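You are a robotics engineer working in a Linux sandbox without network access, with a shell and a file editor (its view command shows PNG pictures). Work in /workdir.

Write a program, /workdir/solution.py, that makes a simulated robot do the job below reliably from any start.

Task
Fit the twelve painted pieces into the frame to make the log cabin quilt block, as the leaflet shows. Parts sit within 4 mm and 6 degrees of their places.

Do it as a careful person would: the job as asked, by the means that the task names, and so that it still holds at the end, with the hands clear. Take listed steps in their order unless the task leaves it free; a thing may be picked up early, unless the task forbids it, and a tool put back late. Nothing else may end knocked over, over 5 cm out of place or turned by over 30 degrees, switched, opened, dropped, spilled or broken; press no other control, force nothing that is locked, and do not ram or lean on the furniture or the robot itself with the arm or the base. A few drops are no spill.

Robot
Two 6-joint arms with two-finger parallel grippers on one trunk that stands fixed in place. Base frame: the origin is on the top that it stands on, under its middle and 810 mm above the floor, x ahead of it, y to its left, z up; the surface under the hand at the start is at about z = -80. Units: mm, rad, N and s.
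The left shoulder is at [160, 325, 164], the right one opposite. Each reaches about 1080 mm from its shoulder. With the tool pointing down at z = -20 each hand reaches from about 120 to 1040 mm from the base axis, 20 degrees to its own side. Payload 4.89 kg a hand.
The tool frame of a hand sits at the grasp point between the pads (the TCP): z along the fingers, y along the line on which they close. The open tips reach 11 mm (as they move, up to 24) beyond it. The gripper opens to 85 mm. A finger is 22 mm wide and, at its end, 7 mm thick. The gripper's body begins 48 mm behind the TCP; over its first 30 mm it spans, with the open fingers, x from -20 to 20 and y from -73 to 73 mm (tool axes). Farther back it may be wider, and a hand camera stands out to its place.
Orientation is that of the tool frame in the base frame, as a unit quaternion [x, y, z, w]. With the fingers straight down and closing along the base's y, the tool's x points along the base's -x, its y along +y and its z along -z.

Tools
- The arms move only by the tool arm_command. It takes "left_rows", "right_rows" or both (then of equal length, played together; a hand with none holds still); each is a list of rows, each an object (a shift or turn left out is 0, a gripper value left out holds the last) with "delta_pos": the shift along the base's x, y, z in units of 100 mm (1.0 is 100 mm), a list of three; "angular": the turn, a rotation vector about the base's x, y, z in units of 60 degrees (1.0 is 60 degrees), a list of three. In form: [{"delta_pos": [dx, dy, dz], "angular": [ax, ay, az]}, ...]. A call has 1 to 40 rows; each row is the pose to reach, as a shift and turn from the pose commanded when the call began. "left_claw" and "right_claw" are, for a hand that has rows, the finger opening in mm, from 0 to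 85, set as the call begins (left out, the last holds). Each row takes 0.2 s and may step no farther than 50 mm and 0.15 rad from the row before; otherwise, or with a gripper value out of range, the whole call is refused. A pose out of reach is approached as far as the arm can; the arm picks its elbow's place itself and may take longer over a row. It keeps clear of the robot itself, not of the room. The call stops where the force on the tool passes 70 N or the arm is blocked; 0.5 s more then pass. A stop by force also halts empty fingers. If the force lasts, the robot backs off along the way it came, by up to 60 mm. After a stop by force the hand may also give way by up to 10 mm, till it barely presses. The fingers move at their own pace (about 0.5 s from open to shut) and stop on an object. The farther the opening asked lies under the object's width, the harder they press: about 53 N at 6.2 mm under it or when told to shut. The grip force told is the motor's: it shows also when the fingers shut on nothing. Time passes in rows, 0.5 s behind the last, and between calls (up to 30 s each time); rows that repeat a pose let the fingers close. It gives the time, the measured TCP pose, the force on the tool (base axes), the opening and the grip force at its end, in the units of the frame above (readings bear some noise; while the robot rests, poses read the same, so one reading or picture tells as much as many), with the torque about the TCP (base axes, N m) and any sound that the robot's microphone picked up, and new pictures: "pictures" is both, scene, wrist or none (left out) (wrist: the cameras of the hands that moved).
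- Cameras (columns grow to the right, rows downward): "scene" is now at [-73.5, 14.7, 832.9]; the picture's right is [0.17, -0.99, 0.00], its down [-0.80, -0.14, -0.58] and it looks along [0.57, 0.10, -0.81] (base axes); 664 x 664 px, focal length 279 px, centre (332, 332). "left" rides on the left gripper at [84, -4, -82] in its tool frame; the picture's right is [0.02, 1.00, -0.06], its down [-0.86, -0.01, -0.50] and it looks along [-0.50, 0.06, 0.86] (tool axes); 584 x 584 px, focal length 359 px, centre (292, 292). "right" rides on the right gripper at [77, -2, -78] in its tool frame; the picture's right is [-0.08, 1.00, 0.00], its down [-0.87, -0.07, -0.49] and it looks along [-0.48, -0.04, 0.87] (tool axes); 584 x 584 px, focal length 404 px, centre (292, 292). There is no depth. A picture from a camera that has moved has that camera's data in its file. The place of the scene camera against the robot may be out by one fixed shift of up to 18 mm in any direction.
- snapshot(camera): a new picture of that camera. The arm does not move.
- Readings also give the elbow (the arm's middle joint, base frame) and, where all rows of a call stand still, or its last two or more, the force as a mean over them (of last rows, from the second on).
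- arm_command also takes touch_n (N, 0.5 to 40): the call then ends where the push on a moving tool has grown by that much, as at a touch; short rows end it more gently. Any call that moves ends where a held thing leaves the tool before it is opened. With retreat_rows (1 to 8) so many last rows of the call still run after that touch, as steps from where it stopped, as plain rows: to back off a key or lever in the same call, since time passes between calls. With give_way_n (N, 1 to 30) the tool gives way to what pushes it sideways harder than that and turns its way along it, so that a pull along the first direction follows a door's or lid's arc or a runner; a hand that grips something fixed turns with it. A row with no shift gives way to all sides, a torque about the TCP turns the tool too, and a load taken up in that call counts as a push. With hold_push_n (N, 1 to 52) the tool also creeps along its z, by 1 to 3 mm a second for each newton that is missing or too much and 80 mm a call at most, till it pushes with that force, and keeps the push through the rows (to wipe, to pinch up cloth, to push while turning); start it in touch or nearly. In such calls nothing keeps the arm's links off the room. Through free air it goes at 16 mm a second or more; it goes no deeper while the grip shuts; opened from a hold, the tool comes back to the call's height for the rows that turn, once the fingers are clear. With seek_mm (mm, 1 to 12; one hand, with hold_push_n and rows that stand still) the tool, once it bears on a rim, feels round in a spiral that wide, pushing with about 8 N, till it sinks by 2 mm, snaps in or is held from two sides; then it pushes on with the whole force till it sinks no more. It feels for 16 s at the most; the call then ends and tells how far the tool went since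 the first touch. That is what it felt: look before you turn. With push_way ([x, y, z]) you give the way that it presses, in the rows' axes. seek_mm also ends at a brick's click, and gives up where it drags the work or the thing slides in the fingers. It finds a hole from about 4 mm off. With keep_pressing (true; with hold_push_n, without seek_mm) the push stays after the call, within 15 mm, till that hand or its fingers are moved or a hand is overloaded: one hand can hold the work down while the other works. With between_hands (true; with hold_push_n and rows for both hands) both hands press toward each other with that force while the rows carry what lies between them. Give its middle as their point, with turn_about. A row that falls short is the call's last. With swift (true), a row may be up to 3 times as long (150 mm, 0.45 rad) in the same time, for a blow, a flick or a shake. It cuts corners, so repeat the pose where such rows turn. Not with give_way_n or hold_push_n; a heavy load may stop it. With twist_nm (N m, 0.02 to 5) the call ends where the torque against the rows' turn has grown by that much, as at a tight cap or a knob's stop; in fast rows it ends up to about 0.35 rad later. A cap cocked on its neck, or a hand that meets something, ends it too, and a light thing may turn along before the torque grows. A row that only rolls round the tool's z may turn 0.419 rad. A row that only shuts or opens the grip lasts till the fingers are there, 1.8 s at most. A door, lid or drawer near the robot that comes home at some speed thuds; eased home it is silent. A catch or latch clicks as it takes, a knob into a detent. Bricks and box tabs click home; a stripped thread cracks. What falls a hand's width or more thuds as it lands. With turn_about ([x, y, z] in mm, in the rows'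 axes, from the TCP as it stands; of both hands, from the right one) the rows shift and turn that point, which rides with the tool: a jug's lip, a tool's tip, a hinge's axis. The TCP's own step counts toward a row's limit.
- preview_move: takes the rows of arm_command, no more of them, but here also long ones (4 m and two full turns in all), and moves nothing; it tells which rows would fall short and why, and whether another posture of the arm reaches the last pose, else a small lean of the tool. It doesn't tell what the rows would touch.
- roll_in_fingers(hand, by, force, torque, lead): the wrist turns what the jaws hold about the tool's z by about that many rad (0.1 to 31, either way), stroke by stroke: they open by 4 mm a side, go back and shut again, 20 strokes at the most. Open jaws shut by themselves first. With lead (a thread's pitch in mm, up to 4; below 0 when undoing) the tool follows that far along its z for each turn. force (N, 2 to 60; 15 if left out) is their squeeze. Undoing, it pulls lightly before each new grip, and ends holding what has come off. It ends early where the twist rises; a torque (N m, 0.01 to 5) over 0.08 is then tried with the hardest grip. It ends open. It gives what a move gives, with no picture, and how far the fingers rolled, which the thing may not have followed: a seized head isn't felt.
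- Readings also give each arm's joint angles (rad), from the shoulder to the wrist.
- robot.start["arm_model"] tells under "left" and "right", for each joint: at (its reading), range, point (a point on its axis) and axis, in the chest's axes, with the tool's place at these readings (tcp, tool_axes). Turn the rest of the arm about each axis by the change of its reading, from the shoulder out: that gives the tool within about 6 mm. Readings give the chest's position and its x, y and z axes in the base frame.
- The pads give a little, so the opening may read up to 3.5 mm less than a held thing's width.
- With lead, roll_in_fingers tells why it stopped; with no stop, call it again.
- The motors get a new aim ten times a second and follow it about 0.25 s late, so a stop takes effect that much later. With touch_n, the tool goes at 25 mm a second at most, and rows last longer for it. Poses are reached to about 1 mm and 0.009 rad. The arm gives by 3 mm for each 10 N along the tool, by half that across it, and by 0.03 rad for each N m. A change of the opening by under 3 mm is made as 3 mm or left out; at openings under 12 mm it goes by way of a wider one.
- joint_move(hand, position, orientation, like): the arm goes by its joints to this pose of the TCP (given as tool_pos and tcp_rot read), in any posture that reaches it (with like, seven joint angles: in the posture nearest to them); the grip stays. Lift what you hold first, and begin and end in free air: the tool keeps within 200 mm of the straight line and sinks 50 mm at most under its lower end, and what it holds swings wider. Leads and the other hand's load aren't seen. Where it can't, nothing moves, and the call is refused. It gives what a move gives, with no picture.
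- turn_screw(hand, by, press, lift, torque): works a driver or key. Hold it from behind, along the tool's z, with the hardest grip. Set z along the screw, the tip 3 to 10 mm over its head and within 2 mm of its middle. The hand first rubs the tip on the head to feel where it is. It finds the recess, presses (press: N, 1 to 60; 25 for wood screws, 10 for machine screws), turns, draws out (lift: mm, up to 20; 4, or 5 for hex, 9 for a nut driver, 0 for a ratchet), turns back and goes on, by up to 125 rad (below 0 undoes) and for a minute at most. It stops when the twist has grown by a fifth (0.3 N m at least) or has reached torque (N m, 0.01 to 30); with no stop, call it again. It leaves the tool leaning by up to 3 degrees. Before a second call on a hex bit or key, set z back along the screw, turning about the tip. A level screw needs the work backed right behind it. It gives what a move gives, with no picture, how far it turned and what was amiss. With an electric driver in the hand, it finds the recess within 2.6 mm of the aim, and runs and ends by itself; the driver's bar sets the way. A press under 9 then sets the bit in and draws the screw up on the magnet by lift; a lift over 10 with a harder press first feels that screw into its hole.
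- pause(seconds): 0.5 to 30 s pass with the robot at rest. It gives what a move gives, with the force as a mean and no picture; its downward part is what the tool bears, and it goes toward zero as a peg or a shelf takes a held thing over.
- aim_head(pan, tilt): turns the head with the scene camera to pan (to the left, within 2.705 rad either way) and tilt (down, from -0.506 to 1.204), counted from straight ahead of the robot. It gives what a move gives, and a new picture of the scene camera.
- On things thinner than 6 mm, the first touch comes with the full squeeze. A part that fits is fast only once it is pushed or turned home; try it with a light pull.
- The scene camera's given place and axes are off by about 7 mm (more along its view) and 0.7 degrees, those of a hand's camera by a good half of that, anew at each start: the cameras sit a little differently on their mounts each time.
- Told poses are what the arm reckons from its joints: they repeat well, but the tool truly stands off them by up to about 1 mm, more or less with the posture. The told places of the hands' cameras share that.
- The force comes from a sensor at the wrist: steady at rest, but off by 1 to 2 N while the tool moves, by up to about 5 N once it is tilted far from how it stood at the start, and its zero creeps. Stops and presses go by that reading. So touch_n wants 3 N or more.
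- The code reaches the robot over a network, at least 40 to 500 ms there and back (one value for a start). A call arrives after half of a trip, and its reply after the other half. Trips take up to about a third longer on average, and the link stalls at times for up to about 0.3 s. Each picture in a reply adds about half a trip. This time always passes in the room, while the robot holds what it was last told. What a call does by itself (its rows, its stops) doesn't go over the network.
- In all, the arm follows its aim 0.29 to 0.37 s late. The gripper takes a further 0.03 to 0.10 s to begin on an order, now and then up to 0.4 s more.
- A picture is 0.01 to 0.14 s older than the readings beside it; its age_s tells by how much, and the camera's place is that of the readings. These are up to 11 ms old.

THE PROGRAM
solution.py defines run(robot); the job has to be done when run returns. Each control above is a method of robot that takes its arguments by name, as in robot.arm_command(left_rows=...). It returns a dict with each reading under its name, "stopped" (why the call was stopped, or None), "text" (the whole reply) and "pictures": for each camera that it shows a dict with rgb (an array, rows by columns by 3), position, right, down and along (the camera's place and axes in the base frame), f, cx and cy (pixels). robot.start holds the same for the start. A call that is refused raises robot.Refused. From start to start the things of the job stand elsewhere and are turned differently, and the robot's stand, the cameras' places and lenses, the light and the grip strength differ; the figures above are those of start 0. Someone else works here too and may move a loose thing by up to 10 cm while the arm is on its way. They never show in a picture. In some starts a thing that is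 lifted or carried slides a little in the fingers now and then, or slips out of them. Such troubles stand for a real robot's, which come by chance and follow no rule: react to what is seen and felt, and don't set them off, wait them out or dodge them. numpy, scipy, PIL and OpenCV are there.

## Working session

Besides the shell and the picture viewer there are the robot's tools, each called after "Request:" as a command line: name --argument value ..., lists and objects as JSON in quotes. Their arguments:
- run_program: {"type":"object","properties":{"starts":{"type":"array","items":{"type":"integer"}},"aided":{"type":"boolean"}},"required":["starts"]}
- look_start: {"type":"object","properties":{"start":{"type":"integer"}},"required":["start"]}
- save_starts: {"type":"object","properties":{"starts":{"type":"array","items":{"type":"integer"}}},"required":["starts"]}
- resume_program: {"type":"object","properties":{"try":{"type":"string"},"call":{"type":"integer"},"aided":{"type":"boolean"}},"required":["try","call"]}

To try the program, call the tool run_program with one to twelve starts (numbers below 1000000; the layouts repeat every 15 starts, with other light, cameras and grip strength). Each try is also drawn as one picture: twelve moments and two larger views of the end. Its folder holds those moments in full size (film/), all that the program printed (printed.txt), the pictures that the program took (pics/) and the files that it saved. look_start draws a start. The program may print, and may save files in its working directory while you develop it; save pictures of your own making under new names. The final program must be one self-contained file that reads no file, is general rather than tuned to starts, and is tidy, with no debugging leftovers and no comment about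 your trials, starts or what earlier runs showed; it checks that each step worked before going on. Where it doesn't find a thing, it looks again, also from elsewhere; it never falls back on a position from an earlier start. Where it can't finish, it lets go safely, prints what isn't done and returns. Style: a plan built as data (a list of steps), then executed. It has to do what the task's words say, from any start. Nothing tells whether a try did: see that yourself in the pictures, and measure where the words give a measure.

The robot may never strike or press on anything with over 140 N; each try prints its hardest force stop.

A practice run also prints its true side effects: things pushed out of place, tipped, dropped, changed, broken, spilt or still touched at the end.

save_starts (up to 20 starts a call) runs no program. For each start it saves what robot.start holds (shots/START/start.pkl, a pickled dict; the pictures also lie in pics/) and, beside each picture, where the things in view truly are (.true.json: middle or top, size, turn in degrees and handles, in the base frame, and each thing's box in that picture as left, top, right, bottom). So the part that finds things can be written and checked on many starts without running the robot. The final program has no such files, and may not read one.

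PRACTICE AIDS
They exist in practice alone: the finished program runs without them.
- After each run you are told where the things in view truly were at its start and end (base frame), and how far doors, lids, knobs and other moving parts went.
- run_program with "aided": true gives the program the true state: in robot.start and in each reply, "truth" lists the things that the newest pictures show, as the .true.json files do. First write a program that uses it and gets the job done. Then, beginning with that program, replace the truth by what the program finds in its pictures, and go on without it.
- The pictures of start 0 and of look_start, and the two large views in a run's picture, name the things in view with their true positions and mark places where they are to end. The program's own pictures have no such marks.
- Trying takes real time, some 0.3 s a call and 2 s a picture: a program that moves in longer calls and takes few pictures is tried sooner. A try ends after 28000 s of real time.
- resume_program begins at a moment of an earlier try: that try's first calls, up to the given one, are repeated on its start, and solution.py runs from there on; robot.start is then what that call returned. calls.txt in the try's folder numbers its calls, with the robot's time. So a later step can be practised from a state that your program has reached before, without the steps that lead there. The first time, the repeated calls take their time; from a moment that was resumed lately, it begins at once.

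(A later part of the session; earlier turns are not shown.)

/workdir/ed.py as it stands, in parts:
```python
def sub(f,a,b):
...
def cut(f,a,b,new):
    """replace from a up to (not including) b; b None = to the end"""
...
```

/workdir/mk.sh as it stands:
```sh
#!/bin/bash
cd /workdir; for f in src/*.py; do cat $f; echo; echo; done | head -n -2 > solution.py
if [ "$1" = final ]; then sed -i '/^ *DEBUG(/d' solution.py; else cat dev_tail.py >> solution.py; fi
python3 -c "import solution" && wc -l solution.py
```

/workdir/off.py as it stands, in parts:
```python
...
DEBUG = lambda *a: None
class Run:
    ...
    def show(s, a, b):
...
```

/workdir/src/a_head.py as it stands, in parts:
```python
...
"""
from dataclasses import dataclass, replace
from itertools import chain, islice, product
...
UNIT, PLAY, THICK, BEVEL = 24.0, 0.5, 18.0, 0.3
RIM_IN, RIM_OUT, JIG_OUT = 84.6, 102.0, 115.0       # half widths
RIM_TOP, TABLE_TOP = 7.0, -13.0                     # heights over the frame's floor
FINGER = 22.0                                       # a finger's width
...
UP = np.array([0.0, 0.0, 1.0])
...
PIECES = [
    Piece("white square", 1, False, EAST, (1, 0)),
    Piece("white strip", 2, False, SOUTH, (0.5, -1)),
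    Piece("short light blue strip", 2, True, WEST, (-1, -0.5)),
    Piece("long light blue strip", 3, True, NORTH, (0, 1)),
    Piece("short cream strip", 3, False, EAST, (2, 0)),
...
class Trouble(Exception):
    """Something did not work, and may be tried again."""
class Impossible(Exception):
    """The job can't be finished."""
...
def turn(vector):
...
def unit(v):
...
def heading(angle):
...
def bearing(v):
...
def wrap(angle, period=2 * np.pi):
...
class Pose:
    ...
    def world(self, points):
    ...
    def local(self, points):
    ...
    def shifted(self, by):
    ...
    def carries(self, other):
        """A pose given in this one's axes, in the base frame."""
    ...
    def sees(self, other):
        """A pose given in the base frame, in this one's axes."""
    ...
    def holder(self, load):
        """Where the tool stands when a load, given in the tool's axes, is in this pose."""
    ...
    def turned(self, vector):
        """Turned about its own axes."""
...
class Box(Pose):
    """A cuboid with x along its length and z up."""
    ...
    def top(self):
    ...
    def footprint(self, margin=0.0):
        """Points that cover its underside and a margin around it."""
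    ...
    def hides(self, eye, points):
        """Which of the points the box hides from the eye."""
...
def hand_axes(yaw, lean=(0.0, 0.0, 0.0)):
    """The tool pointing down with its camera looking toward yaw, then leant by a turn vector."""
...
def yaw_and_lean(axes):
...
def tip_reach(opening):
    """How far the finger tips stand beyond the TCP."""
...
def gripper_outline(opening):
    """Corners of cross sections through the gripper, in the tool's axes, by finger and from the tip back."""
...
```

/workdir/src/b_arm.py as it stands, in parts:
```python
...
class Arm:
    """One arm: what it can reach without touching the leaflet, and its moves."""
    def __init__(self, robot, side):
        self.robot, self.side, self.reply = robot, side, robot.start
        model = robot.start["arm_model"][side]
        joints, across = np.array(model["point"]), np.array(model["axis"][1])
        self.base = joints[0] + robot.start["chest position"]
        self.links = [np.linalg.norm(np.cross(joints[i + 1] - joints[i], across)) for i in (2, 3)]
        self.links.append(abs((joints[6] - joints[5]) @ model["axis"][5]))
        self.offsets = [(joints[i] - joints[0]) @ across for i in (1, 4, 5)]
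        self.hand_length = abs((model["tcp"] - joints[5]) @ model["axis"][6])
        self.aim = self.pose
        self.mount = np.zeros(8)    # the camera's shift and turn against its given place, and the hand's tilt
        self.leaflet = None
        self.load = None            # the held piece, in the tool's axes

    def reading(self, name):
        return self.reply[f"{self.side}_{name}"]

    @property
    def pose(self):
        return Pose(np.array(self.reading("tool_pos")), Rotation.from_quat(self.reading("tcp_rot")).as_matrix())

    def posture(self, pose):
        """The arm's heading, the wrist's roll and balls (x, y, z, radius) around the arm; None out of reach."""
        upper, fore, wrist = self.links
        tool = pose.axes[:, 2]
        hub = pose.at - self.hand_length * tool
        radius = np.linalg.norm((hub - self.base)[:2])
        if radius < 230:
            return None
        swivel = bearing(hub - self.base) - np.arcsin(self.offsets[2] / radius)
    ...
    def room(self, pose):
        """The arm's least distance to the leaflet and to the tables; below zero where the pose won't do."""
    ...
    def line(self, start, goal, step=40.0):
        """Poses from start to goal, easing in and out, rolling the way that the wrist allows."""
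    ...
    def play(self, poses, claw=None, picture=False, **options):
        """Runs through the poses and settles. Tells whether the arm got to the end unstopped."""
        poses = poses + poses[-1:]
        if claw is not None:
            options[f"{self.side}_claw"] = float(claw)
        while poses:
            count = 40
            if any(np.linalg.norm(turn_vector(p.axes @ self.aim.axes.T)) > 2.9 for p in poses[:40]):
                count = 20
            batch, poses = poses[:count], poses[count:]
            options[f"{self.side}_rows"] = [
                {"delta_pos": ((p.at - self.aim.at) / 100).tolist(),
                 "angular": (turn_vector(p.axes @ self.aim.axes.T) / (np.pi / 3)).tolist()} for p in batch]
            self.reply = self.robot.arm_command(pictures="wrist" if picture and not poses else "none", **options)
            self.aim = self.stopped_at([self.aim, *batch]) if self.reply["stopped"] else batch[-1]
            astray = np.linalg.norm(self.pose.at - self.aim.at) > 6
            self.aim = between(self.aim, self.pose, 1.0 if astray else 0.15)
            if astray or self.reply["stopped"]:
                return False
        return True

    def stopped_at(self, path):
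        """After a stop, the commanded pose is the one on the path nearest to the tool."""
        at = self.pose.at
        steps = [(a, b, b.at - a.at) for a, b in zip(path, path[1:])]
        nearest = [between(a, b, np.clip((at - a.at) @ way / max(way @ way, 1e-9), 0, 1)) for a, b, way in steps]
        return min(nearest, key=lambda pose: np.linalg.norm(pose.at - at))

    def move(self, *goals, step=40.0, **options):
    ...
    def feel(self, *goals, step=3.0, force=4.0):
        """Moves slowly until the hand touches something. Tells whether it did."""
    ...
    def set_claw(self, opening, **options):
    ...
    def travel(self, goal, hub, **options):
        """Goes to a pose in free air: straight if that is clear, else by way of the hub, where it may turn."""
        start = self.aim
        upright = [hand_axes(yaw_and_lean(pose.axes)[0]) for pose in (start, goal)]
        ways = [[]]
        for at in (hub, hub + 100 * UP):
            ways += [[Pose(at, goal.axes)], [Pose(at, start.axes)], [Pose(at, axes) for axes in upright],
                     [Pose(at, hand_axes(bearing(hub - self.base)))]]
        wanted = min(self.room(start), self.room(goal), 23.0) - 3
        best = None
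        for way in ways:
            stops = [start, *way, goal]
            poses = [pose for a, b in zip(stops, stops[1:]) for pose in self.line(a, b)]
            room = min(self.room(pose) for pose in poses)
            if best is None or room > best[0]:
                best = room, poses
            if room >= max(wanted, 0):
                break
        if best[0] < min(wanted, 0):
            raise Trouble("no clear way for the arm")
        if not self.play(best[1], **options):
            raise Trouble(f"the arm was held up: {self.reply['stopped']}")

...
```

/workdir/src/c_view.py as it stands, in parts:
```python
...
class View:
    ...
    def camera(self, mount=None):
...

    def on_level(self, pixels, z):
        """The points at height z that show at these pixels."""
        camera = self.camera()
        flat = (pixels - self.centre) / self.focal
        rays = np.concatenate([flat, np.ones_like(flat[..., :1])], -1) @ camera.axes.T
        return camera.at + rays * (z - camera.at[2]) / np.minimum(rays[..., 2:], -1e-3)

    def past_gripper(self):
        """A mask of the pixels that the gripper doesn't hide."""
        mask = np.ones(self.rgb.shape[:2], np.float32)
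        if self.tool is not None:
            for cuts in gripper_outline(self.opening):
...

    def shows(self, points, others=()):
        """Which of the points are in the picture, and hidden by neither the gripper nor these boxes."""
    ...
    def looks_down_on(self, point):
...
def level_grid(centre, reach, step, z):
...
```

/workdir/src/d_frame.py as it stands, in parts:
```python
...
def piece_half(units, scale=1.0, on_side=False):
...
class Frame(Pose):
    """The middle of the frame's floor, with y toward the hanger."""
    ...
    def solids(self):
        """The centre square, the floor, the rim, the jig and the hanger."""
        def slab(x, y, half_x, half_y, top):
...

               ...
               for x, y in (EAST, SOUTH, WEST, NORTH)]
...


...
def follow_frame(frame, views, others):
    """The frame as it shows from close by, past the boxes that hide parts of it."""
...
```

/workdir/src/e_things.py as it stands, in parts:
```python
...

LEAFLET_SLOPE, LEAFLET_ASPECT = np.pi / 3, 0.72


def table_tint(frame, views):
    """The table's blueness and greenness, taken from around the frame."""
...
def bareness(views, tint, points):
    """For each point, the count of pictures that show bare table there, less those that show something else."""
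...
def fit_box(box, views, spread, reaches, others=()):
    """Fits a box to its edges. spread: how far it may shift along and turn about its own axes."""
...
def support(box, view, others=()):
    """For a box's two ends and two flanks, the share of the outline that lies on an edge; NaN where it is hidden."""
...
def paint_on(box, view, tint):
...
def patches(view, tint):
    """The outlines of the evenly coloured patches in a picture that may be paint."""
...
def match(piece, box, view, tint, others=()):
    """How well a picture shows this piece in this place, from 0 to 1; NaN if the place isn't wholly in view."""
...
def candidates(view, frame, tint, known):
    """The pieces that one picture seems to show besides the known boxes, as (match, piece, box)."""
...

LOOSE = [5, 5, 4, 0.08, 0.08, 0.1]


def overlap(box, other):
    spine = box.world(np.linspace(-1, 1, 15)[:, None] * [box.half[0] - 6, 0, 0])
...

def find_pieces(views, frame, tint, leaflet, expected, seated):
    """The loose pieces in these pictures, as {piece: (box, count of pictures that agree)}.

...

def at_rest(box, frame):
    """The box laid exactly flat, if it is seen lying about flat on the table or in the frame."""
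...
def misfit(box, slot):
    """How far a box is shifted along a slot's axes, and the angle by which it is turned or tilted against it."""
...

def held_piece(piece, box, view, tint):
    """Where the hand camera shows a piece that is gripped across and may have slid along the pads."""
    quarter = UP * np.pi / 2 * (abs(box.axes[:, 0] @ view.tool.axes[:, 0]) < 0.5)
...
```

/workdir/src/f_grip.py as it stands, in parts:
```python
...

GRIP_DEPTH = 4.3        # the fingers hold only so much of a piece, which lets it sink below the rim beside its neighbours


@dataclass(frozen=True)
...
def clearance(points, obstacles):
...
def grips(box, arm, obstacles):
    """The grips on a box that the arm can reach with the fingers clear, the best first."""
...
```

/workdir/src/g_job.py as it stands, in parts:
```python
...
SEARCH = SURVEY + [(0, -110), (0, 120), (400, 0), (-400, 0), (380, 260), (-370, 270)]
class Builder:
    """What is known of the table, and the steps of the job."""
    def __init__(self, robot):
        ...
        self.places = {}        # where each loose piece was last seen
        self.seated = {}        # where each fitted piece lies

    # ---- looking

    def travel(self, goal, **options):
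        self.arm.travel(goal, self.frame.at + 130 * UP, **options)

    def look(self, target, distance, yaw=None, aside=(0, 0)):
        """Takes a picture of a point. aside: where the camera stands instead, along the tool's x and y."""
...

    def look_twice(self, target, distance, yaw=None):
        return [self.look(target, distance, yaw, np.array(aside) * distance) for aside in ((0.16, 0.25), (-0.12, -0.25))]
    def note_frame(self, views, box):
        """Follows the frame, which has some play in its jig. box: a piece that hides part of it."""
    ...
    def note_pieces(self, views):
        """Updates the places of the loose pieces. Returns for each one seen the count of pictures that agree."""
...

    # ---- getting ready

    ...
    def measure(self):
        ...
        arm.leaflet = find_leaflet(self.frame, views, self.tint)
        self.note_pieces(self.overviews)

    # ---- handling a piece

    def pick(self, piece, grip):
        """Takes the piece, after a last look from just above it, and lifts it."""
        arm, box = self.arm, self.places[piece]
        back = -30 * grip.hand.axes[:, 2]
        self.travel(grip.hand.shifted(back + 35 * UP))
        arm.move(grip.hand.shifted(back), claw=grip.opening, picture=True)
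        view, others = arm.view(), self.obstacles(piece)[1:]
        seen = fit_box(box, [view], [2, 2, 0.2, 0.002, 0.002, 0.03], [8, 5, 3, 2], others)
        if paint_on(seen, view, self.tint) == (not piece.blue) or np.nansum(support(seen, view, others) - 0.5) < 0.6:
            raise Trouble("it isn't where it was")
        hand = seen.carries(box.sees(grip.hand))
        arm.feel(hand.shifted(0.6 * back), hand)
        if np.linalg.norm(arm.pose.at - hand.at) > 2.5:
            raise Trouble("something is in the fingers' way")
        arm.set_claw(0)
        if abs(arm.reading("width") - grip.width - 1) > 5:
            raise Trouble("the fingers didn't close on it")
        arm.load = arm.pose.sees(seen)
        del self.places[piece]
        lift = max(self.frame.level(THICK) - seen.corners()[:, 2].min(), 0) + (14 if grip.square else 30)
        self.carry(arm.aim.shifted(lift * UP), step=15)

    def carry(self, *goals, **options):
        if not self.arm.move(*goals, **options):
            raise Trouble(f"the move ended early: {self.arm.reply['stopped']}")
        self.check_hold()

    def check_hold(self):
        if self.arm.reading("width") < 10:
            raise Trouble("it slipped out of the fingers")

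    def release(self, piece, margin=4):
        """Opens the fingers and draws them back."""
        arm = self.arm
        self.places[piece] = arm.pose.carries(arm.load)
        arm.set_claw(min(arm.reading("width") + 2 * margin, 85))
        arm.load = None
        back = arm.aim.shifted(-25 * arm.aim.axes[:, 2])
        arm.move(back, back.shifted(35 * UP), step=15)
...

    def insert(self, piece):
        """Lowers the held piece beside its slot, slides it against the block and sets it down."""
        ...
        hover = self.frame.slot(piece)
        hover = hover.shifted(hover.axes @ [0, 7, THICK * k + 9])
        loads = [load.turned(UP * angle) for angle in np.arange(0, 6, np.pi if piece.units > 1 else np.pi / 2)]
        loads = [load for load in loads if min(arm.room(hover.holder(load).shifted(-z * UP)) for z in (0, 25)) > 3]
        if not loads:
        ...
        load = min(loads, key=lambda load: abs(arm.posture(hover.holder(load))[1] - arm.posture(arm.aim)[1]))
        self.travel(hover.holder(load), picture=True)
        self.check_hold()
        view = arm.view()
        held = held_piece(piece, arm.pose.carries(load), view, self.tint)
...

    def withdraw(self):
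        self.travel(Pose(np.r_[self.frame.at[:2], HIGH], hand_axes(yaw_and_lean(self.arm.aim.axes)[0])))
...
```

```bash
cd /workdir && cp -r src src_v1 && cat > e1.py <<'E'
from ed import *
# arm
sub('src/b_arm.py','''        self.load = None            # the held piece, in the tool's axes
''','''        self.load = None            # the held piece's box, in the tool's axes
''')
sub('src/b_arm.py','''    def posture(self, pose):''','''    @property
    def holds(self):
        return self.reading("finger_force") > 8 and self.reading("width") > 10

    def posture(self, pose):''')
sub('src/b_arm.py','''        for at in (hub, hub + 100 * UP):''','''        for at in (hub, hub + 55 * UP, hub + 155 * UP):''')
sub('src/b_arm.py','''for pose in self.line(a, b)]''','''for pose in self.line(a, b, step)]''')
sub('src/b_arm.py','''        start = self.aim
        upright''','''        start, step = self.aim, 40 if self.load is None else 20
        upright''')
sub('src/b_arm.py','''    def stopped_at(self, path):
        """After a stop, the commanded pose is the one on the path nearest to the tool."""
''','''    def stopped_at(self, path):
        """After a touch, the commanded pose is the one on the path nearest to the tool."""
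        if "the measured one" in self.reply["stopped"]:
            return self.pose
''')
# view
cut('src/c_view.py','''    def on_level(self, pixels, z):''','''    def past_gripper''','''    def rays(self, pixels):
        flat = (pixels - self.centre) / self.focal
        return unit(np.concatenate([flat, np.ones_like(flat[..., :1])], -1) @ self.camera().axes.T)

    def on_level(self, pixels, z):
        """The points at height z that show at these pixels."""
        eye, rays = self.camera().at, self.rays(pixels)
        return eye + rays * (z - eye[2]) / np.minimum(rays[..., 2:], -1e-3)

''')
# things
sub('src/e_things.py','''LOOSE = [5, 5, 4, 0.08, 0.08, 0.1]


''','''def leaning_boxes(piece, views, frame, tint):
    """Boxes at any tilt for a piece, from the corners of a face as a pair of pictures shows them."""
    eyes = [view.camera().at for view in views]
    hulls = [[cv2.convexHull(np.float32(outline)) for outline in patches(view, tint)] for view in views]
    faces = [[view.rays(cv2.approxPolyN(hull, 4).reshape(4, 2)) for hull in found if len(hull) > 3]
             for view, found in zip(views, hulls)]
    for a, b, first in product(*faces, range(4)):
        b = np.roll(b, first, axis=0)
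        normals = np.cross(a, b)
        if np.abs(unit(normals) @ (eyes[1] - eyes[0])).max() > 5:
            continue
        depths = (np.cross(eyes[1] - eyes[0], b) * normals).sum(1) / (normals ** 2).sum(1)
        corners = eyes[0] + depths[:, None] * a
        sides = np.array([[-1, 1, 1, -1], [-1, -1, 1, 1]]) @ corners / 2
        for (along, across), on_side in product((sides, sides[::-1]), (False, True)):
            half = piece_half(piece.units, frame.scale, on_side)
            x, z = unit(along), unit(np.cross(along, across))
            z *= np.sign(z @ (eyes[0] - corners[0]))
            box = Box(corners.mean(0) - half[2] * z, np.stack([x, np.cross(z, x), z], 1), half)
            wrong = np.abs(np.linalg.norm([along, across], axis=1) - 2 * half[:2]) - 0.06 * half[:2]
            if wrong.max() < 5 and TABLE_TOP < frame.local(box.at)[2] < 3 * THICK:
                yield upright(box)


def upright(box):
    """The same box with its z axis through the face that is turned up most."""
    if box.axes[2, 2] >= abs(box.axes[2, 1]):
        return box
    return replace(box, half=box.half[[0, 2, 1]]).turned([-np.sign(box.axes[2, 1]) * np.pi / 2, 0, 0])


''')
sub('src/e_things.py','''LEAFLET_SLOPE, LEAFLET_ASPECT = np.pi / 3, 0.72
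''','''LEAFLET_SLOPE, LEAFLET_ASPECT = np.pi / 3, 0.72
LOOSE = [5, 5, 4, 0.08, 0.08, 0.1]          # how far a fit may shift and turn a box that lies anyhow,
FLAT = [3, 3, 0.1, 0.002, 0.002, 0.05]      # and one that can only have slid
''')
cut('src/e_things.py','def find_pieces(','def at_rest','''def weigh(guesses, views, frame, tint, others):
    """Fits guessed (piece, box) to all the pictures. Gives (merit, piece, box, count of pictures that agree)."""
    tried, weighed = [], []
    for piece, box in guesses:
        alike = [b for p, b in tried if p == piece and b.half[2] == box.half[2]]
        if any(np.abs(b.distance(box.corners())).max() < 2 for b in alike):
            continue
        facing = [view for view in views if view.looks_down_on(box.top) and view.shows(box.corners()).any()]
        showing = [view for view in facing if paint_on(box, view, tint) == piece.blue]
        fitted = fit_box(box, showing, LOOSE, [6, 4, 2.5, 1.5], others)
        tried += [(piece, box), (piece, fitted)]
        matches = np.array([match(piece, fitted, view, tint, others) for view in facing])
        aloft = abs(fitted.corners()[:, 2].min() - frame.level(TABLE_TOP)) > 5
        merit = np.nansum(np.maximum(matches - 0.6, -0.25)) - 0.1 * aloft
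        weighed.append((merit, piece, fitted, (matches > 0.65).sum()))
    return weighed


def find_pieces(views, frame, tint, leaflet, expected, seated, wanted=None):
    """The loose pieces in these pictures, as {piece: (box, count of pictures that agree)}.

    expected: where pieces were last seen. seated: those that are in their slots.
    wanted: a piece to look harder for, in a pair of pictures.
    """
    others = [leaflet, *seated.values(), *frame.solids()[:5]]
    guesses = [guess for view in views for guess in candidates(view, frame, tint, [leaflet, *seated.values()])]
    guesses = [(piece, box) for _, piece, box in sorted(guesses, key=lambda guess: -guess[0]) if piece not in seated]
    weighed = weigh([*expected.items(), *guesses], views, frame, tint, others)
    if wanted and not any(piece == wanted and merit > 0.55 for merit, piece, *_ in weighed):
        weighed += weigh([(wanted, box) for box in leaning_boxes(wanted, views, frame, tint)], views, frame, tint, others)
    found = {}
    for merit, piece, box, agreeing in sorted(weighed, key=lambda entry: -entry[0]):
        taken = [*others[1:], *(other for other, _ in found.values())]
        if merit > 0.1 and piece not in found and not any(overlap(box, other) for other in taken):
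            found[piece] = at_rest(box, frame), agreeing
    return found


def follow_piece(piece, box, views, tint, others):
    """Where pictures show a piece that lay in the block, or None. The seam at one of its ends may not show."""
    box = fit_box(box, views, FLAT, [5, 3, 2, 1.5], others)
    shares = np.nan_to_num(np.fmax.reduce([support(box, view, others) for view in views]), nan=0.61)
    repainted = any(paint_on(box, view, tint) == (not piece.blue) for view in views)
    return box if shares[:2].max() > 0.6 and shares[2:].mean() > 0.6 and not repainted else None


''')
cut('src/e_things.py','def held_piece','    """Where the hand camera shows','''def is_seated(box, slot):
    (along, out, up), angle = misfit(box, slot)
    level = box.half[2] < box.half[1] and abs(up) < 1 and box.tilt < 0.01
    return level and abs(along) < 2.5 and -2.8 < out < 2.2 and np.hypot(along, out) < 3.1 and angle < 0.05


def is_near(box, slot):
    """Whether a piece lies so that pushes can bring it home."""
    shift, angle = misfit(box, slot)
    low = slot.local(box.corners())[:, 2].max() < slot.half[2] + 11
    return box.half[2] < box.half[1] and low and (np.abs(shift) < [10, 12, 9]).all() and angle < 0.35


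def held_piece(piece, box, view, tint):
''')
# job
sub('src/g_job.py','''        self.seated = {}        # where each fitted piece lies
''','''        self.seated = {}        # where each fitted piece lies
        self.held = None
        self.nudges = Counter()
''')
sub('src/a_head.py','from dataclasses','from collections import Counter\nfrom dataclasses')
sub('src/g_job.py','self.frame.at + 130 * UP','self.frame.at + 85 * UP')
cut('src/g_job.py','    def look_twice','    # ---- getting ready','''    def note_frame(self, views, *held):
        """Follows the frame, which has some play in its jig."""
        frame = follow_frame(self.frame, views, [*held, *self.boxes().values(), self.frame.centre_square])
        self.seated = {piece: frame.carries(self.frame.sees(box)) for piece, box in self.seated.items()}
        DEBUG('  frame moved', self.frame.local(frame.at), round(1e3 * bearing(self.frame.sees(frame).axes[:, 0]), 1))
        self.frame = frame

    def note_block(self, views):
        """Checks the fitted pieces. One that has left its slot counts as loose again."""
        self.note_frame(views)
        for piece, box in list(self.seated.items()):
            others = [other for other in self.seated.values() if other is not box] + self.frame.solids()[:5]
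            seen = follow_piece(piece, box, views, self.tint, others)
            if seen and is_seated(seen, self.frame.slot(piece)):
                self.seated[piece] = at_rest(seen, self.frame)
            else:
                DEBUG('  unseated', piece.name, seen and misfit(seen, self.frame.slot(piece)))
                self.places[piece] = seen or box
                del self.seated[piece]

    def inspect(self, piece, target, distance, yaw):
        """Updates all that a pair of pictures shows. Returns how many of the two show this piece."""
        views = [self.look(target, distance, yaw, np.array(aside) * distance) for aside in ((0.16, 0.25), (-0.12, -0.25))]
        if self.frame.spans(target):
            self.note_block(views)
        wanted = None if piece in self.seated else piece
        found = find_pieces(views, self.frame, self.tint, self.arm.leaflet, self.places, self.seated, wanted)
        for seen, (box, agreeing) in found.items():
            if agreeing > 1 or seen == piece or seen not in self.places:
                self.places[seen] = box
            if agreeing > 1 and is_seated(box, self.frame.slot(seen)):
                self.seated[seen] = self.places.pop(seen)
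        return found[piece][1] if piece in found else 0

    def look_closely(self, piece):
        """Tells whether two close pictures show the piece, about where it was last seen."""
        for twist in (0.0, 0.0, 0.9, -0.9) if piece in self.places else ():
            box, yaw = self.places[piece], yaw_and_lean(self.arm.aim.axes)[0]
            yaw += twist + wrap(bearing(box.axes[:, 0]) - yaw, np.pi if piece.units > 1 else np.pi / 2)
            target = (box.top + 2 * self.frame.centre_square.top) / 3 if self.frame.spans(box.at) else box.top
            agreeing = self.inspect(piece, target, 200 + 11 * piece.units, yaw)
            if agreeing > 1:
                return True
            if not agreeing:
                break
        self.places.pop(piece, None)
        return False

    def locate(self, piece):
        """Finds a piece: where it was last seen, or else wherever it is now."""
        last = self.places[piece].at if piece in self.places else self.arm.aim.at
        if self.look_closely(piece):
            return
        targets = [np.r_[last[:2], self.frame.at[2]]] + [self.frame.world([x, y, 0]) for x, y in SEARCH]
        targets.sort(key=lambda target: np.linalg.norm(target - last))
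        for (distance, twist), target in product(((360, 0.0), (280, 1.2), (320, -1.2)), targets):
            with suppress(Trouble):
                self.inspect(piece, target, distance, bearing(target - self.arm.base) + twist)
                if piece in self.seated or self.look_closely(piece):
                    return
        raise Impossible(f"the {piece.name} is nowhere to be seen")

    def boxes(self):
        return {**self.places, **self.seated}

    def obstacles(self, piece):
        return [*self.frame.solids(), *(box for other, box in self.boxes().items() if other != piece)]

    def strays(self):
        """The loose pieces that lie astray in the frame, the topmost first."""
        astray = [piece for piece, box in self.places.items()
                  if self.frame.spans(box.footprint()) and not is_near(box, self.frame.slot(piece))]
        return sorted(astray, key=lambda piece: -self.places[piece].at[2])

''')
sub('src/a_head.py','from dataclasses','from contextlib import suppress\nfrom dataclasses')
sub('src/d_frame.py','''    @property
    def centre_square''','''    def spans(self, points):
        """Whether any of the points lies over the frame."""
        return np.abs(self.local(points)[..., :2]).max(-1).min() < RIM_OUT * self.scale

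    @property
    def centre_square''')
sub('src/d_frame.py','''"""The centre square, the floor, the rim, the jig and the hanger."""''','''"""The centre square, the four sides of the rim, the jig and the hanger."""''')
sub('src/g_job.py','''        self.note_pieces(self.overviews)
''','''        found = find_pieces(self.overviews, self.frame, self.tint, arm.leaflet, {}, {})
        self.places = {piece: box for piece, (box, _) in found.items()}
''')
cut('src/g_job.py','    # ---- handling a piece','    def insert(','''    # ---- handling a piece

    def grips_on(self, piece, box):
        table = self.frame.box([0, 0, TABLE_TOP - 50], [2000, 2000, 50])
        return grips(box, self.arm, [table, *self.obstacles(piece)])

    def pick(self, piece, grip):
        """Takes the piece, after a last look from just above it, and lifts it."""
        arm, box = self.arm, self.places[piece]
        back = -30 * grip.hand.axes[:, 2]
        self.travel(grip.hand.shifted(back + 35 * UP))
        arm.move(grip.hand.shifted(back), claw=grip.opening, picture=True)
        view, others = arm.view(), self.obstacles(piece)
        seen = fit_box(box, [view], [2, 2, 0.2, 0.002, 0.002, 0.03], [8, 5, 3, 2], others)
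        if paint_on(seen, view, self.tint) == (not piece.blue) or np.nansum(support(seen, view, others) - 0.5) < 0.6:
            raise Trouble("it isn't where it was")
        hand = seen.carries(box.sees(grip.hand))
        arm.feel(hand.shifted(0.6 * back), hand)
        if np.linalg.norm(arm.pose.at - hand.at) > 2.5:
            raise Trouble("something is in the fingers' way")
        arm.set_claw(grip.width - SQUEEZE)
        if not arm.holds or arm.reading("width") > grip.width + 5:
            raise Trouble("the fingers didn't close on it")
        self.held, arm.load = piece, arm.pose.sees(seen)
        del self.places[piece]
        self.lift(16 if grip.square else 30)

    def lift(self, margin):
        """Raises the held piece over everything that lies on the table."""
        arm = self.arm
        highest = max(box.corners()[:, 2].max() for box in self.obstacles(self.held))
        lowest = arm.aim.carries(arm.load).corners()[:, 2].min()
        arm.move(arm.aim.shifted(max(highest + margin - lowest, 5) * UP), step=12)

    def release(self, margin=4):
        """Opens the fingers and draws them back."""
        arm = self.arm
        if self.held:
            self.places[self.held] = upright(arm.pose.carries(arm.load))
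        self.held = arm.load = None
        arm.set_claw(min(arm.reading("width") + 2 * margin, 85))
        back = arm.aim.shifted(-25 * arm.aim.axes[:, 2])
        arm.move(back, back.shifted(35 * UP), step=15)

    def spots(self, piece, box, hand):
        """Poses in which the hand sets a piece down on bare table for a square grip, the nearest first."""
        arm, frame = self.arm, self.frame
        load, obstacles = hand.sees(box), [*self.obstacles(piece), arm.leaflet]
        outline = gripper_outline(np.ptp(load.corners()[:, 1]) + 10)
        on_side = box.half[2] > box.half[1]
        grid = level_grid(frame.at, 400, 20, frame.level(TABLE_TOP) + box.half[2]).reshape(-1, 3)
        grid = grid[np.abs(np.linalg.norm((grid - arm.base)[:, :2], axis=1) - 630) < 240]
        for other in obstacles:
            grid = grid[other.distance(grid) > 32]
        options = product(grid, np.radians(np.arange(-90, 91, 15)), (-0.85, 0.85) if on_side else (0,))
        for at, twist, roll in sorted(options, key=lambda o: np.linalg.norm(o[0] - box.at) + 150 * abs(o[1])):
            spot = Box(at, turn(UP * (bearing(box.axes[:, 0]) + twist)), box.half)
            around = spot.footprint(25 if on_side else 10)
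            if clearance(around + 2 * UP, obstacles) < 10:
                continue
            held = spot.turned([roll, 0, 0])
            hand = held.shifted(UP * (around[0, 2] - held.corners()[:, 2].min())).holder(load)
            fingers = hand.world(outline)
            if (min(arm.room(hand), arm.room(hand.shifted(60 * UP))) > 8 and clearance(fingers, obstacles) > 5
                    and fingers[..., 2].min() > around[0, 2] and self.is_table(around)):
                lying = replace(spot, half=piece_half(piece.units, frame.scale))
                if any(grip.square for grip in islice(self.grips_on(piece, lying), 1)):
                    yield hand

    def is_table(self, points):
        return (bareness(self.overviews, self.tint, points) > 0).mean() > 0.97

    def set_down(self, hand):
        arm = self.arm
        self.travel(hand.shifted(max(arm.aim.world(arm.load.at)[2] - hand.world(arm.load.at)[2], 50) * UP))
        arm.move(hand.shifted(28 * UP), step=15)
        arm.feel(hand.shifted(-4 * UP))
        self.release(5)

    def set_aside(self, piece, options):
        """Moves a piece to where the hand can take it squarely. One on its side is tipped over on the way."""
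        for grip in islice(options, 12):
            for hand in self.spots(piece, self.places[piece], grip.hand):
                self.pick(piece, grip)
                return self.set_down(hand)
        return self.drag(piece)

    def put_back(self):
        """Lays the held piece on the table, to take it afresh."""
        self.lift(25)
        for hand in self.spots(self.held, self.arm.aim.carries(self.arm.load), self.arm.aim):
            return self.set_down(hand)
        return self.let_go()

    def let_go(self):
        """Lowers what the hand holds onto whatever is under it, and gets the fingers clear."""
        arm = self.arm
        if self.held and arm.holds:
            with suppress(Trouble):
                arm.feel(arm.aim.shifted(UP * (self.frame.level(TABLE_TOP + THICK / 2) - arm.aim.world(arm.load.at)[2])))
        if self.held or arm.aim.at[2] < self.frame.at[2] + 90:
            self.release()

    def drag(self, piece):
        """Draws a piece that the fingers can't get around into the open, with their tips pressed on its top."""
        arm, box = self.arm, self.places[piece]
        hands = [Pose(box.top + tip_reach(0) * UP, hand_axes(yaw)) for yaw in np.arange(0, 6, np.pi / 4)]
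        hand = max(hands, key=arm.room)
        outline = box.footprint(-2.5) + 3 * UP
        for distance, angle in product((12, 20, 30, 45), np.arange(0, 6, np.pi / 4)):
            way = distance * heading(bearing(box.axes[:, 0]) + angle)
            swept = outline + np.linspace(0, way, 6)[:, None]
            if (min(arm.room(hand), arm.room(hand.shifted(way)), clearance(swept, self.obstacles(piece))) > 0
                    and any(self.grips_on(piece, box.shifted(0.8 * way)))):
                self.travel(hand.shifted(50 * UP), claw=0)
                if not arm.feel(hand.shifted(-6 * UP)):
                    raise Trouble("the fingers missed it")
                arm.move(arm.aim, arm.aim.shifted(way), step=3, hold_push_n=5)
                arm.move(arm.pose.shifted(50 * UP), step=15)
                self.places[piece] = box.shifted(way)
                return
        raise Trouble("the fingers can't get at it")

''')
sub('src/g_job.py','''        self.travel(hover.holder(load), picture=True)
        self.check_hold()
''','''        self.travel(hover.holder(load), picture=True)
''')
sub('src/g_job.py','THICK * k + 9]','THICK * k + 16]')
sub('src/g_job.py','for z in (0, 25)','for z in (0, 30)')
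cut('src/g_job.py','''        self.check_hold()
        self.release(piece)
        self.places[piece] = slot
''','    def withdraw','''        self.release()
        self.places[piece] = slot

    def push(self, piece, line, back, extra=0.0):
        """Pushes a piece home with the shut fingers, from behind all the pieces that lie in line with it.

        line: a point on the line of the push. back: the side that the fingers come from. Both in its slot's axes.
        """
        arm, slot = self.arm, self.frame.slot(piece)
        yaw = yaw_and_lean(arm.aim.axes)[0]
        yaws = yaw + wrap(bearing(slot.axes[:, 0]) - yaw, np.pi) + np.array([0, np.pi])
        at, back = slot.world([*line, slot.half[2] - 6 + tip_reach(0)]), slot.axes @ [*back, 0]
        hand = max((Pose(at, hand_axes(yaw)) for yaw in yaws), key=lambda hand: min(arm.room(hand.shifted(40 * back)), 5))
        tips, boxes, in_line = hand.world(gripper_outline(0)[:, :2]), self.boxes(), {piece}
        for start in np.arange(5.0, 200):
            touched = {other for other, box in boxes.items() if box.distance(tips + start * back).min() < 3}
            in_line |= {other for other in touched if boxes[other].hides(at - 21 * UP, at - 21 * UP + 200 * back)}
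            if not touched & in_line:
                break
        end = max(((self.frame.slot(other).corners() - at) @ back).max() for other in in_line)
        end += abs(back @ hand.axes) @ [FINGER / 2, 3, 0] - extra
        self.travel(hand.shifted(start * back + 35 * UP), claw=0)
        if arm.feel(hand.shifted(start * back)):
            raise Trouble("there is no room for the fingers")
        arm.feel(hand.shifted(min(end, start) * back), step=1.5)
        DEBUG('pushed', slot.local(arm.pose.at), start, round(end, 1), len(in_line))
        away = arm.aim.shifted(3 * back)
        arm.move(away, away.shifted(40 * UP), step=10)

    def nudge(self, piece):
        """Pushes a piece that lies close to its slot home: lengthwise if need be, then against the block."""
        slot = self.frame.slot(piece)
        box = slot.sees(self.places[piece])
        raised = box.axes[2, 0] * box.axes[0, 0] * box.half[0]
        if abs(box.at[0]) > 1.5 or abs(raised) > 1.5:
            self.push(piece, (0, box.at[1]), (np.sign(raised if abs(raised) > 1.5 else box.at[0]), 0), abs(raised) / 2)
        self.push(piece, (slot.local(self.frame.at)[0] / 2, 0), (0, 1))
        self.places[piece] = slot

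    def advance(self, piece):
        """Brings the piece a step nearer to its slot, or first clears away one that lies astray in the frame."""
        first = (self.strays() + [piece])[0]
        self.locate(first)
        DEBUG(first.name, *misfit(self.boxes()[first], self.frame.slot(first)), round(np.degrees(self.boxes()[first].tilt), 1), [p.name for p in self.strays()])
        if first in self.seated or first != (self.strays() + [piece])[0]:
            return
        if is_near(self.places[first], self.frame.slot(first)):
            self.nudges[first] += 1
            if self.nudges[first] % 4:
                return self.nudge(first)
        options = self.grips_on(first, self.places[first])
        best = list(islice(options, 1))
        if best and best[0].square and self.strays() in ([], [piece]):
            self.pick(piece, best[0])
            return self.insert(piece)
        return self.set_aside(first, chain(best, options))

    def fit(self, piece):
        """Works until pictures show this piece and all that come before it in their slots."""
        for _ in range(30):
            missing = [due for due in PIECES[:PIECES.index(piece) + 1] if due not in self.seated]
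            if not missing:
                return
            try:
                if self.held:
                    self.put_back()
                self.advance(missing[0])
            except Trouble as trouble:
                print(f"The {(self.held or missing[0]).name}: {trouble}.")
                if not (self.held and self.arm.holds):
                    self.let_go()
        raise Impossible(f"the {missing[0].name} won't go into its slot")

''')
sub('src/b_arm.py','''            if astray or self.reply["stopped"]:
                return False''','''            if self.load is not None and not self.holds:
                raise Trouble("it slipped out of the fingers")
            if astray or self.reply["stopped"]:
                return False''')
sub('src/f_grip.py','''its neighbours
''','''its neighbours
SQUEEZE = 3.2           # how much less than its width they are told to close to
''')
E
python3 e1.py && ./mk.sh && cat > t20.py <<'E'
from off import *
import time
R=Run('013_start28')
for a,b in ((91,92),(94,95)):
    V=[R.view(a),R.view(b)];t=time.time()
    print(len(list(leaning_boxes(PIECES[3],V,R.frame,R.tint))),time.time()-t)
    for p,(bx,n) in find_pieces(V,R.frame,R.tint,R.leaflet,{},{},PIECES[3]).items():
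        if np.abs(R.frame.local(bx.at)).max()<100: print(a,p.name,n,bx.at,round(np.degrees(bx.tilt),1),bx.half,[support(bx,v) for v in V])
    print(time.time()-t)
E
python3 t20.py
```

```text
1504 solution.py
40 2.824414014816284
91 short light blue strip 2 [ 645.35 -214.78  -52.88] 0.0 [23.21 11.48  8.8 ] [array([1.  , 1.  , 1.  , 0.88]), array([1.  , 1.  , 1.  , 0.95])]
91 long light blue strip 2 [ 571.9  -198.94  -40.61] 19.5 [34.94 11.48  8.8 ] [array([0.93, 1.  , 0.99, 1.  ]), array([1., 1., 1., 1.])]
91 white strip 2 [ 619.95 -168.83  -52.88] 0.0 [23.21 11.48  8.8 ] [array([1.  , 0.97, 1.  , 0.87]), array([0.98, 1.  , 1.  , 0.8 ])]
10.87753415107727
41 1.3985826969146729
94 long light blue strip 2 [ 571.94 -198.42  -41.54] 19.5 [34.94 11.48  8.8 ] [array([1., 1., 1., 1.]), array([1.  , 0.74, 0.97, 0.93])]
94 short light blue strip 1 [ 645.88 -214.44  -52.88] 0.0 [23.21 11.48  8.8 ] [array([0.99,  nan, 1.  , 0.94]), array([1.  , 1.  , 1.  , 0.93])]
94 white strip 1 [ 620.57 -168.06  -52.88] 0.0 [23.21 11.48  8.8 ] [array([ nan, 0.98, 0.98, 0.48]), array([0.98, 1.  , 0.91, 0.79])]
6.7020180225372314
```

```bash
cd /workdir && cat > dev_tail.py <<'E'


INJECT = 0.0
class _Log:
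    def __init__(s, robot):
        s._r = robot; s.log = [('start', {}, robot.start)]; s.start = robot.start; s.Refused = robot.Refused
    def __getattr__(s, n):
        f = getattr(s._r, n)
        def g(**k):
            r = f(**k); keep = dict(r)
            keep['pictures'] = {c: {**{a: b for a, b in p.items() if a != 'rgb'}, 'png': cv2.imencode('.png', p['rgb'])[1]} for c, p in r['pictures'].items()}
            s.log.append((n, k, keep)); return r
        return g
_run = run
_B = []
_init = Builder.__init__
def _init2(s, r): _init(s, r); _B.append(s)
Builder.__init__ = _init2
_play = Arm.play
_rng = np.random.default_rng()
def _play2(s, poses, claw=None, picture=False, **o):
    if INJECT and s.load is not None and picture and len(poses) > 3 and _rng.random() < INJECT:
        n = max(1, len(poses) - int(_rng.integers(0, 9)))
        _play(s, poses[:n])
        DEBUG('== test drop', _B[0].held.name, _B[0].frame.local(s.pose.at))
        return _play(s, poses[n:n + 3] or poses[-1:], claw=s.reading('width') + 6, picture=picture, **o)
    return _play(s, poses, claw, picture, **o)
Arm.play = _play2
_inspect = Builder.inspect
_S = {}
def _state(b):
    t = lambda x: (x.at, x.axes, x.half)
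    return dict(frame=(b.frame.at, b.frame.axes, b.frame.scale), mount=b.arm.mount, tint=b.tint, side=b.arm.side, leaflet=t(b.arm.leaflet),
                seated={PIECES.index(p): t(x) for p, x in b.seated.items()}, places={PIECES.index(p): t(x) for p, x in b.places.items()})
def _inspect2(b, piece, *a):
    _S[len(b.robot.log)] = dict(_state(b), piece=PIECES.index(piece))
    n = _inspect(b, piece, *a)
    if n < 2: DEBUG('  inspect', piece.name, n, b.frame.local(a[0]), a[1])
    return n
Builder.inspect = _inspect2
def run(robot):
    import pickle, builtins, time, traceback
    r = _Log(robot)
    dbg = open('debug.txt', 'w')
    def both(*a):
        builtins.print(f'[{len(r.log)-1}]', *(str(x)[:110] for x in a)); DEBUG('**', *(str(x)[:160] for x in a))
    globals()['print'] = both
    globals()['DEBUG'] = lambda *a: builtins.print(f'[{len(r.log)-1}]', *(round(x, 3) if isinstance(x, float) else x for x in a), file=dbg, flush=True)
    np.set_printoptions(precision=2, suppress=True, linewidth=170)
    try:
        _run(r)
    except Exception:
        DEBUG('**', traceback.format_exc()); raise
    finally:
        b = _B[0]
        truth = r.snapshot(camera='scene').get('truth') or []
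        pickle.dump(r.log, open('log.pkl', 'wb'))
        if b.arm and b.arm.leaflet:
            pickle.dump(dict(_state(b), history=_S), open('state.pkl', 'wb'))
            errs = []
            for p in PIECES:
                slot = b.frame.slot(p)
                ts = [t for t in truth if t['name'].startswith('painted') and round(t['size'][0] / b.frame.scale / 24) == p.units]
                t = min(ts, key=lambda t: np.linalg.norm(slot.at - t['centre']), default=None)
                if t: errs.append((np.linalg.norm(slot.at - t['centre']), abs(np.degrees(wrap(np.radians(t['yaw']) - bearing(slot.axes[:, 0]), np.pi / 2))), t['tilt']))
            if errs: DEBUG('** RESULT', len(errs), 'mm', np.array(errs)[:, 0].round(1), 'deg', np.array(errs)[:, 1].max().round(1), 'tilts', sorted(set(e[2] for e in errs)), 'cpu', round(time.process_time()), 't', r.log[-1][2]['time_s'])
E
cat >> off.py <<'E'
    def at(s, i):
        """state before the inspect whose pictures come at or just before call i"""
        H = pickle.load(open(s.dir + '/state.pkl', 'rb'))['history']; j = max(k for k in H if k <= i); st = H[j]
        s.frame = Frame(*st['frame']); s.piece = PIECES[st['piece']]
        s.seated = {PIECES[i]: Box(*b) for i, b in st['seated'].items()}; s.places = {PIECES[i]: Box(*b) for i, b in st['places'].items()}
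        s.ij = [p for p in s.pics if p >= j][:2]
        return [s.view(p) for p in s.ij]
    def truth(s, i, near=130):
        for t in s.log[i][2].get('truth') or []:
            l = s.frame.local(np.array(t['centre']))
            if t['name'].startswith('painted') and np.abs(l).max() < near: print('   true', round(t['size'][0] / 24 / s.frame.scale), l.round(0), round(t['yaw'] - np.degrees(bearing(s.frame.axes[:, 0]))) % 180, t['tilt'])
E
./mk.sh
```

```text
1533 solution.py
```

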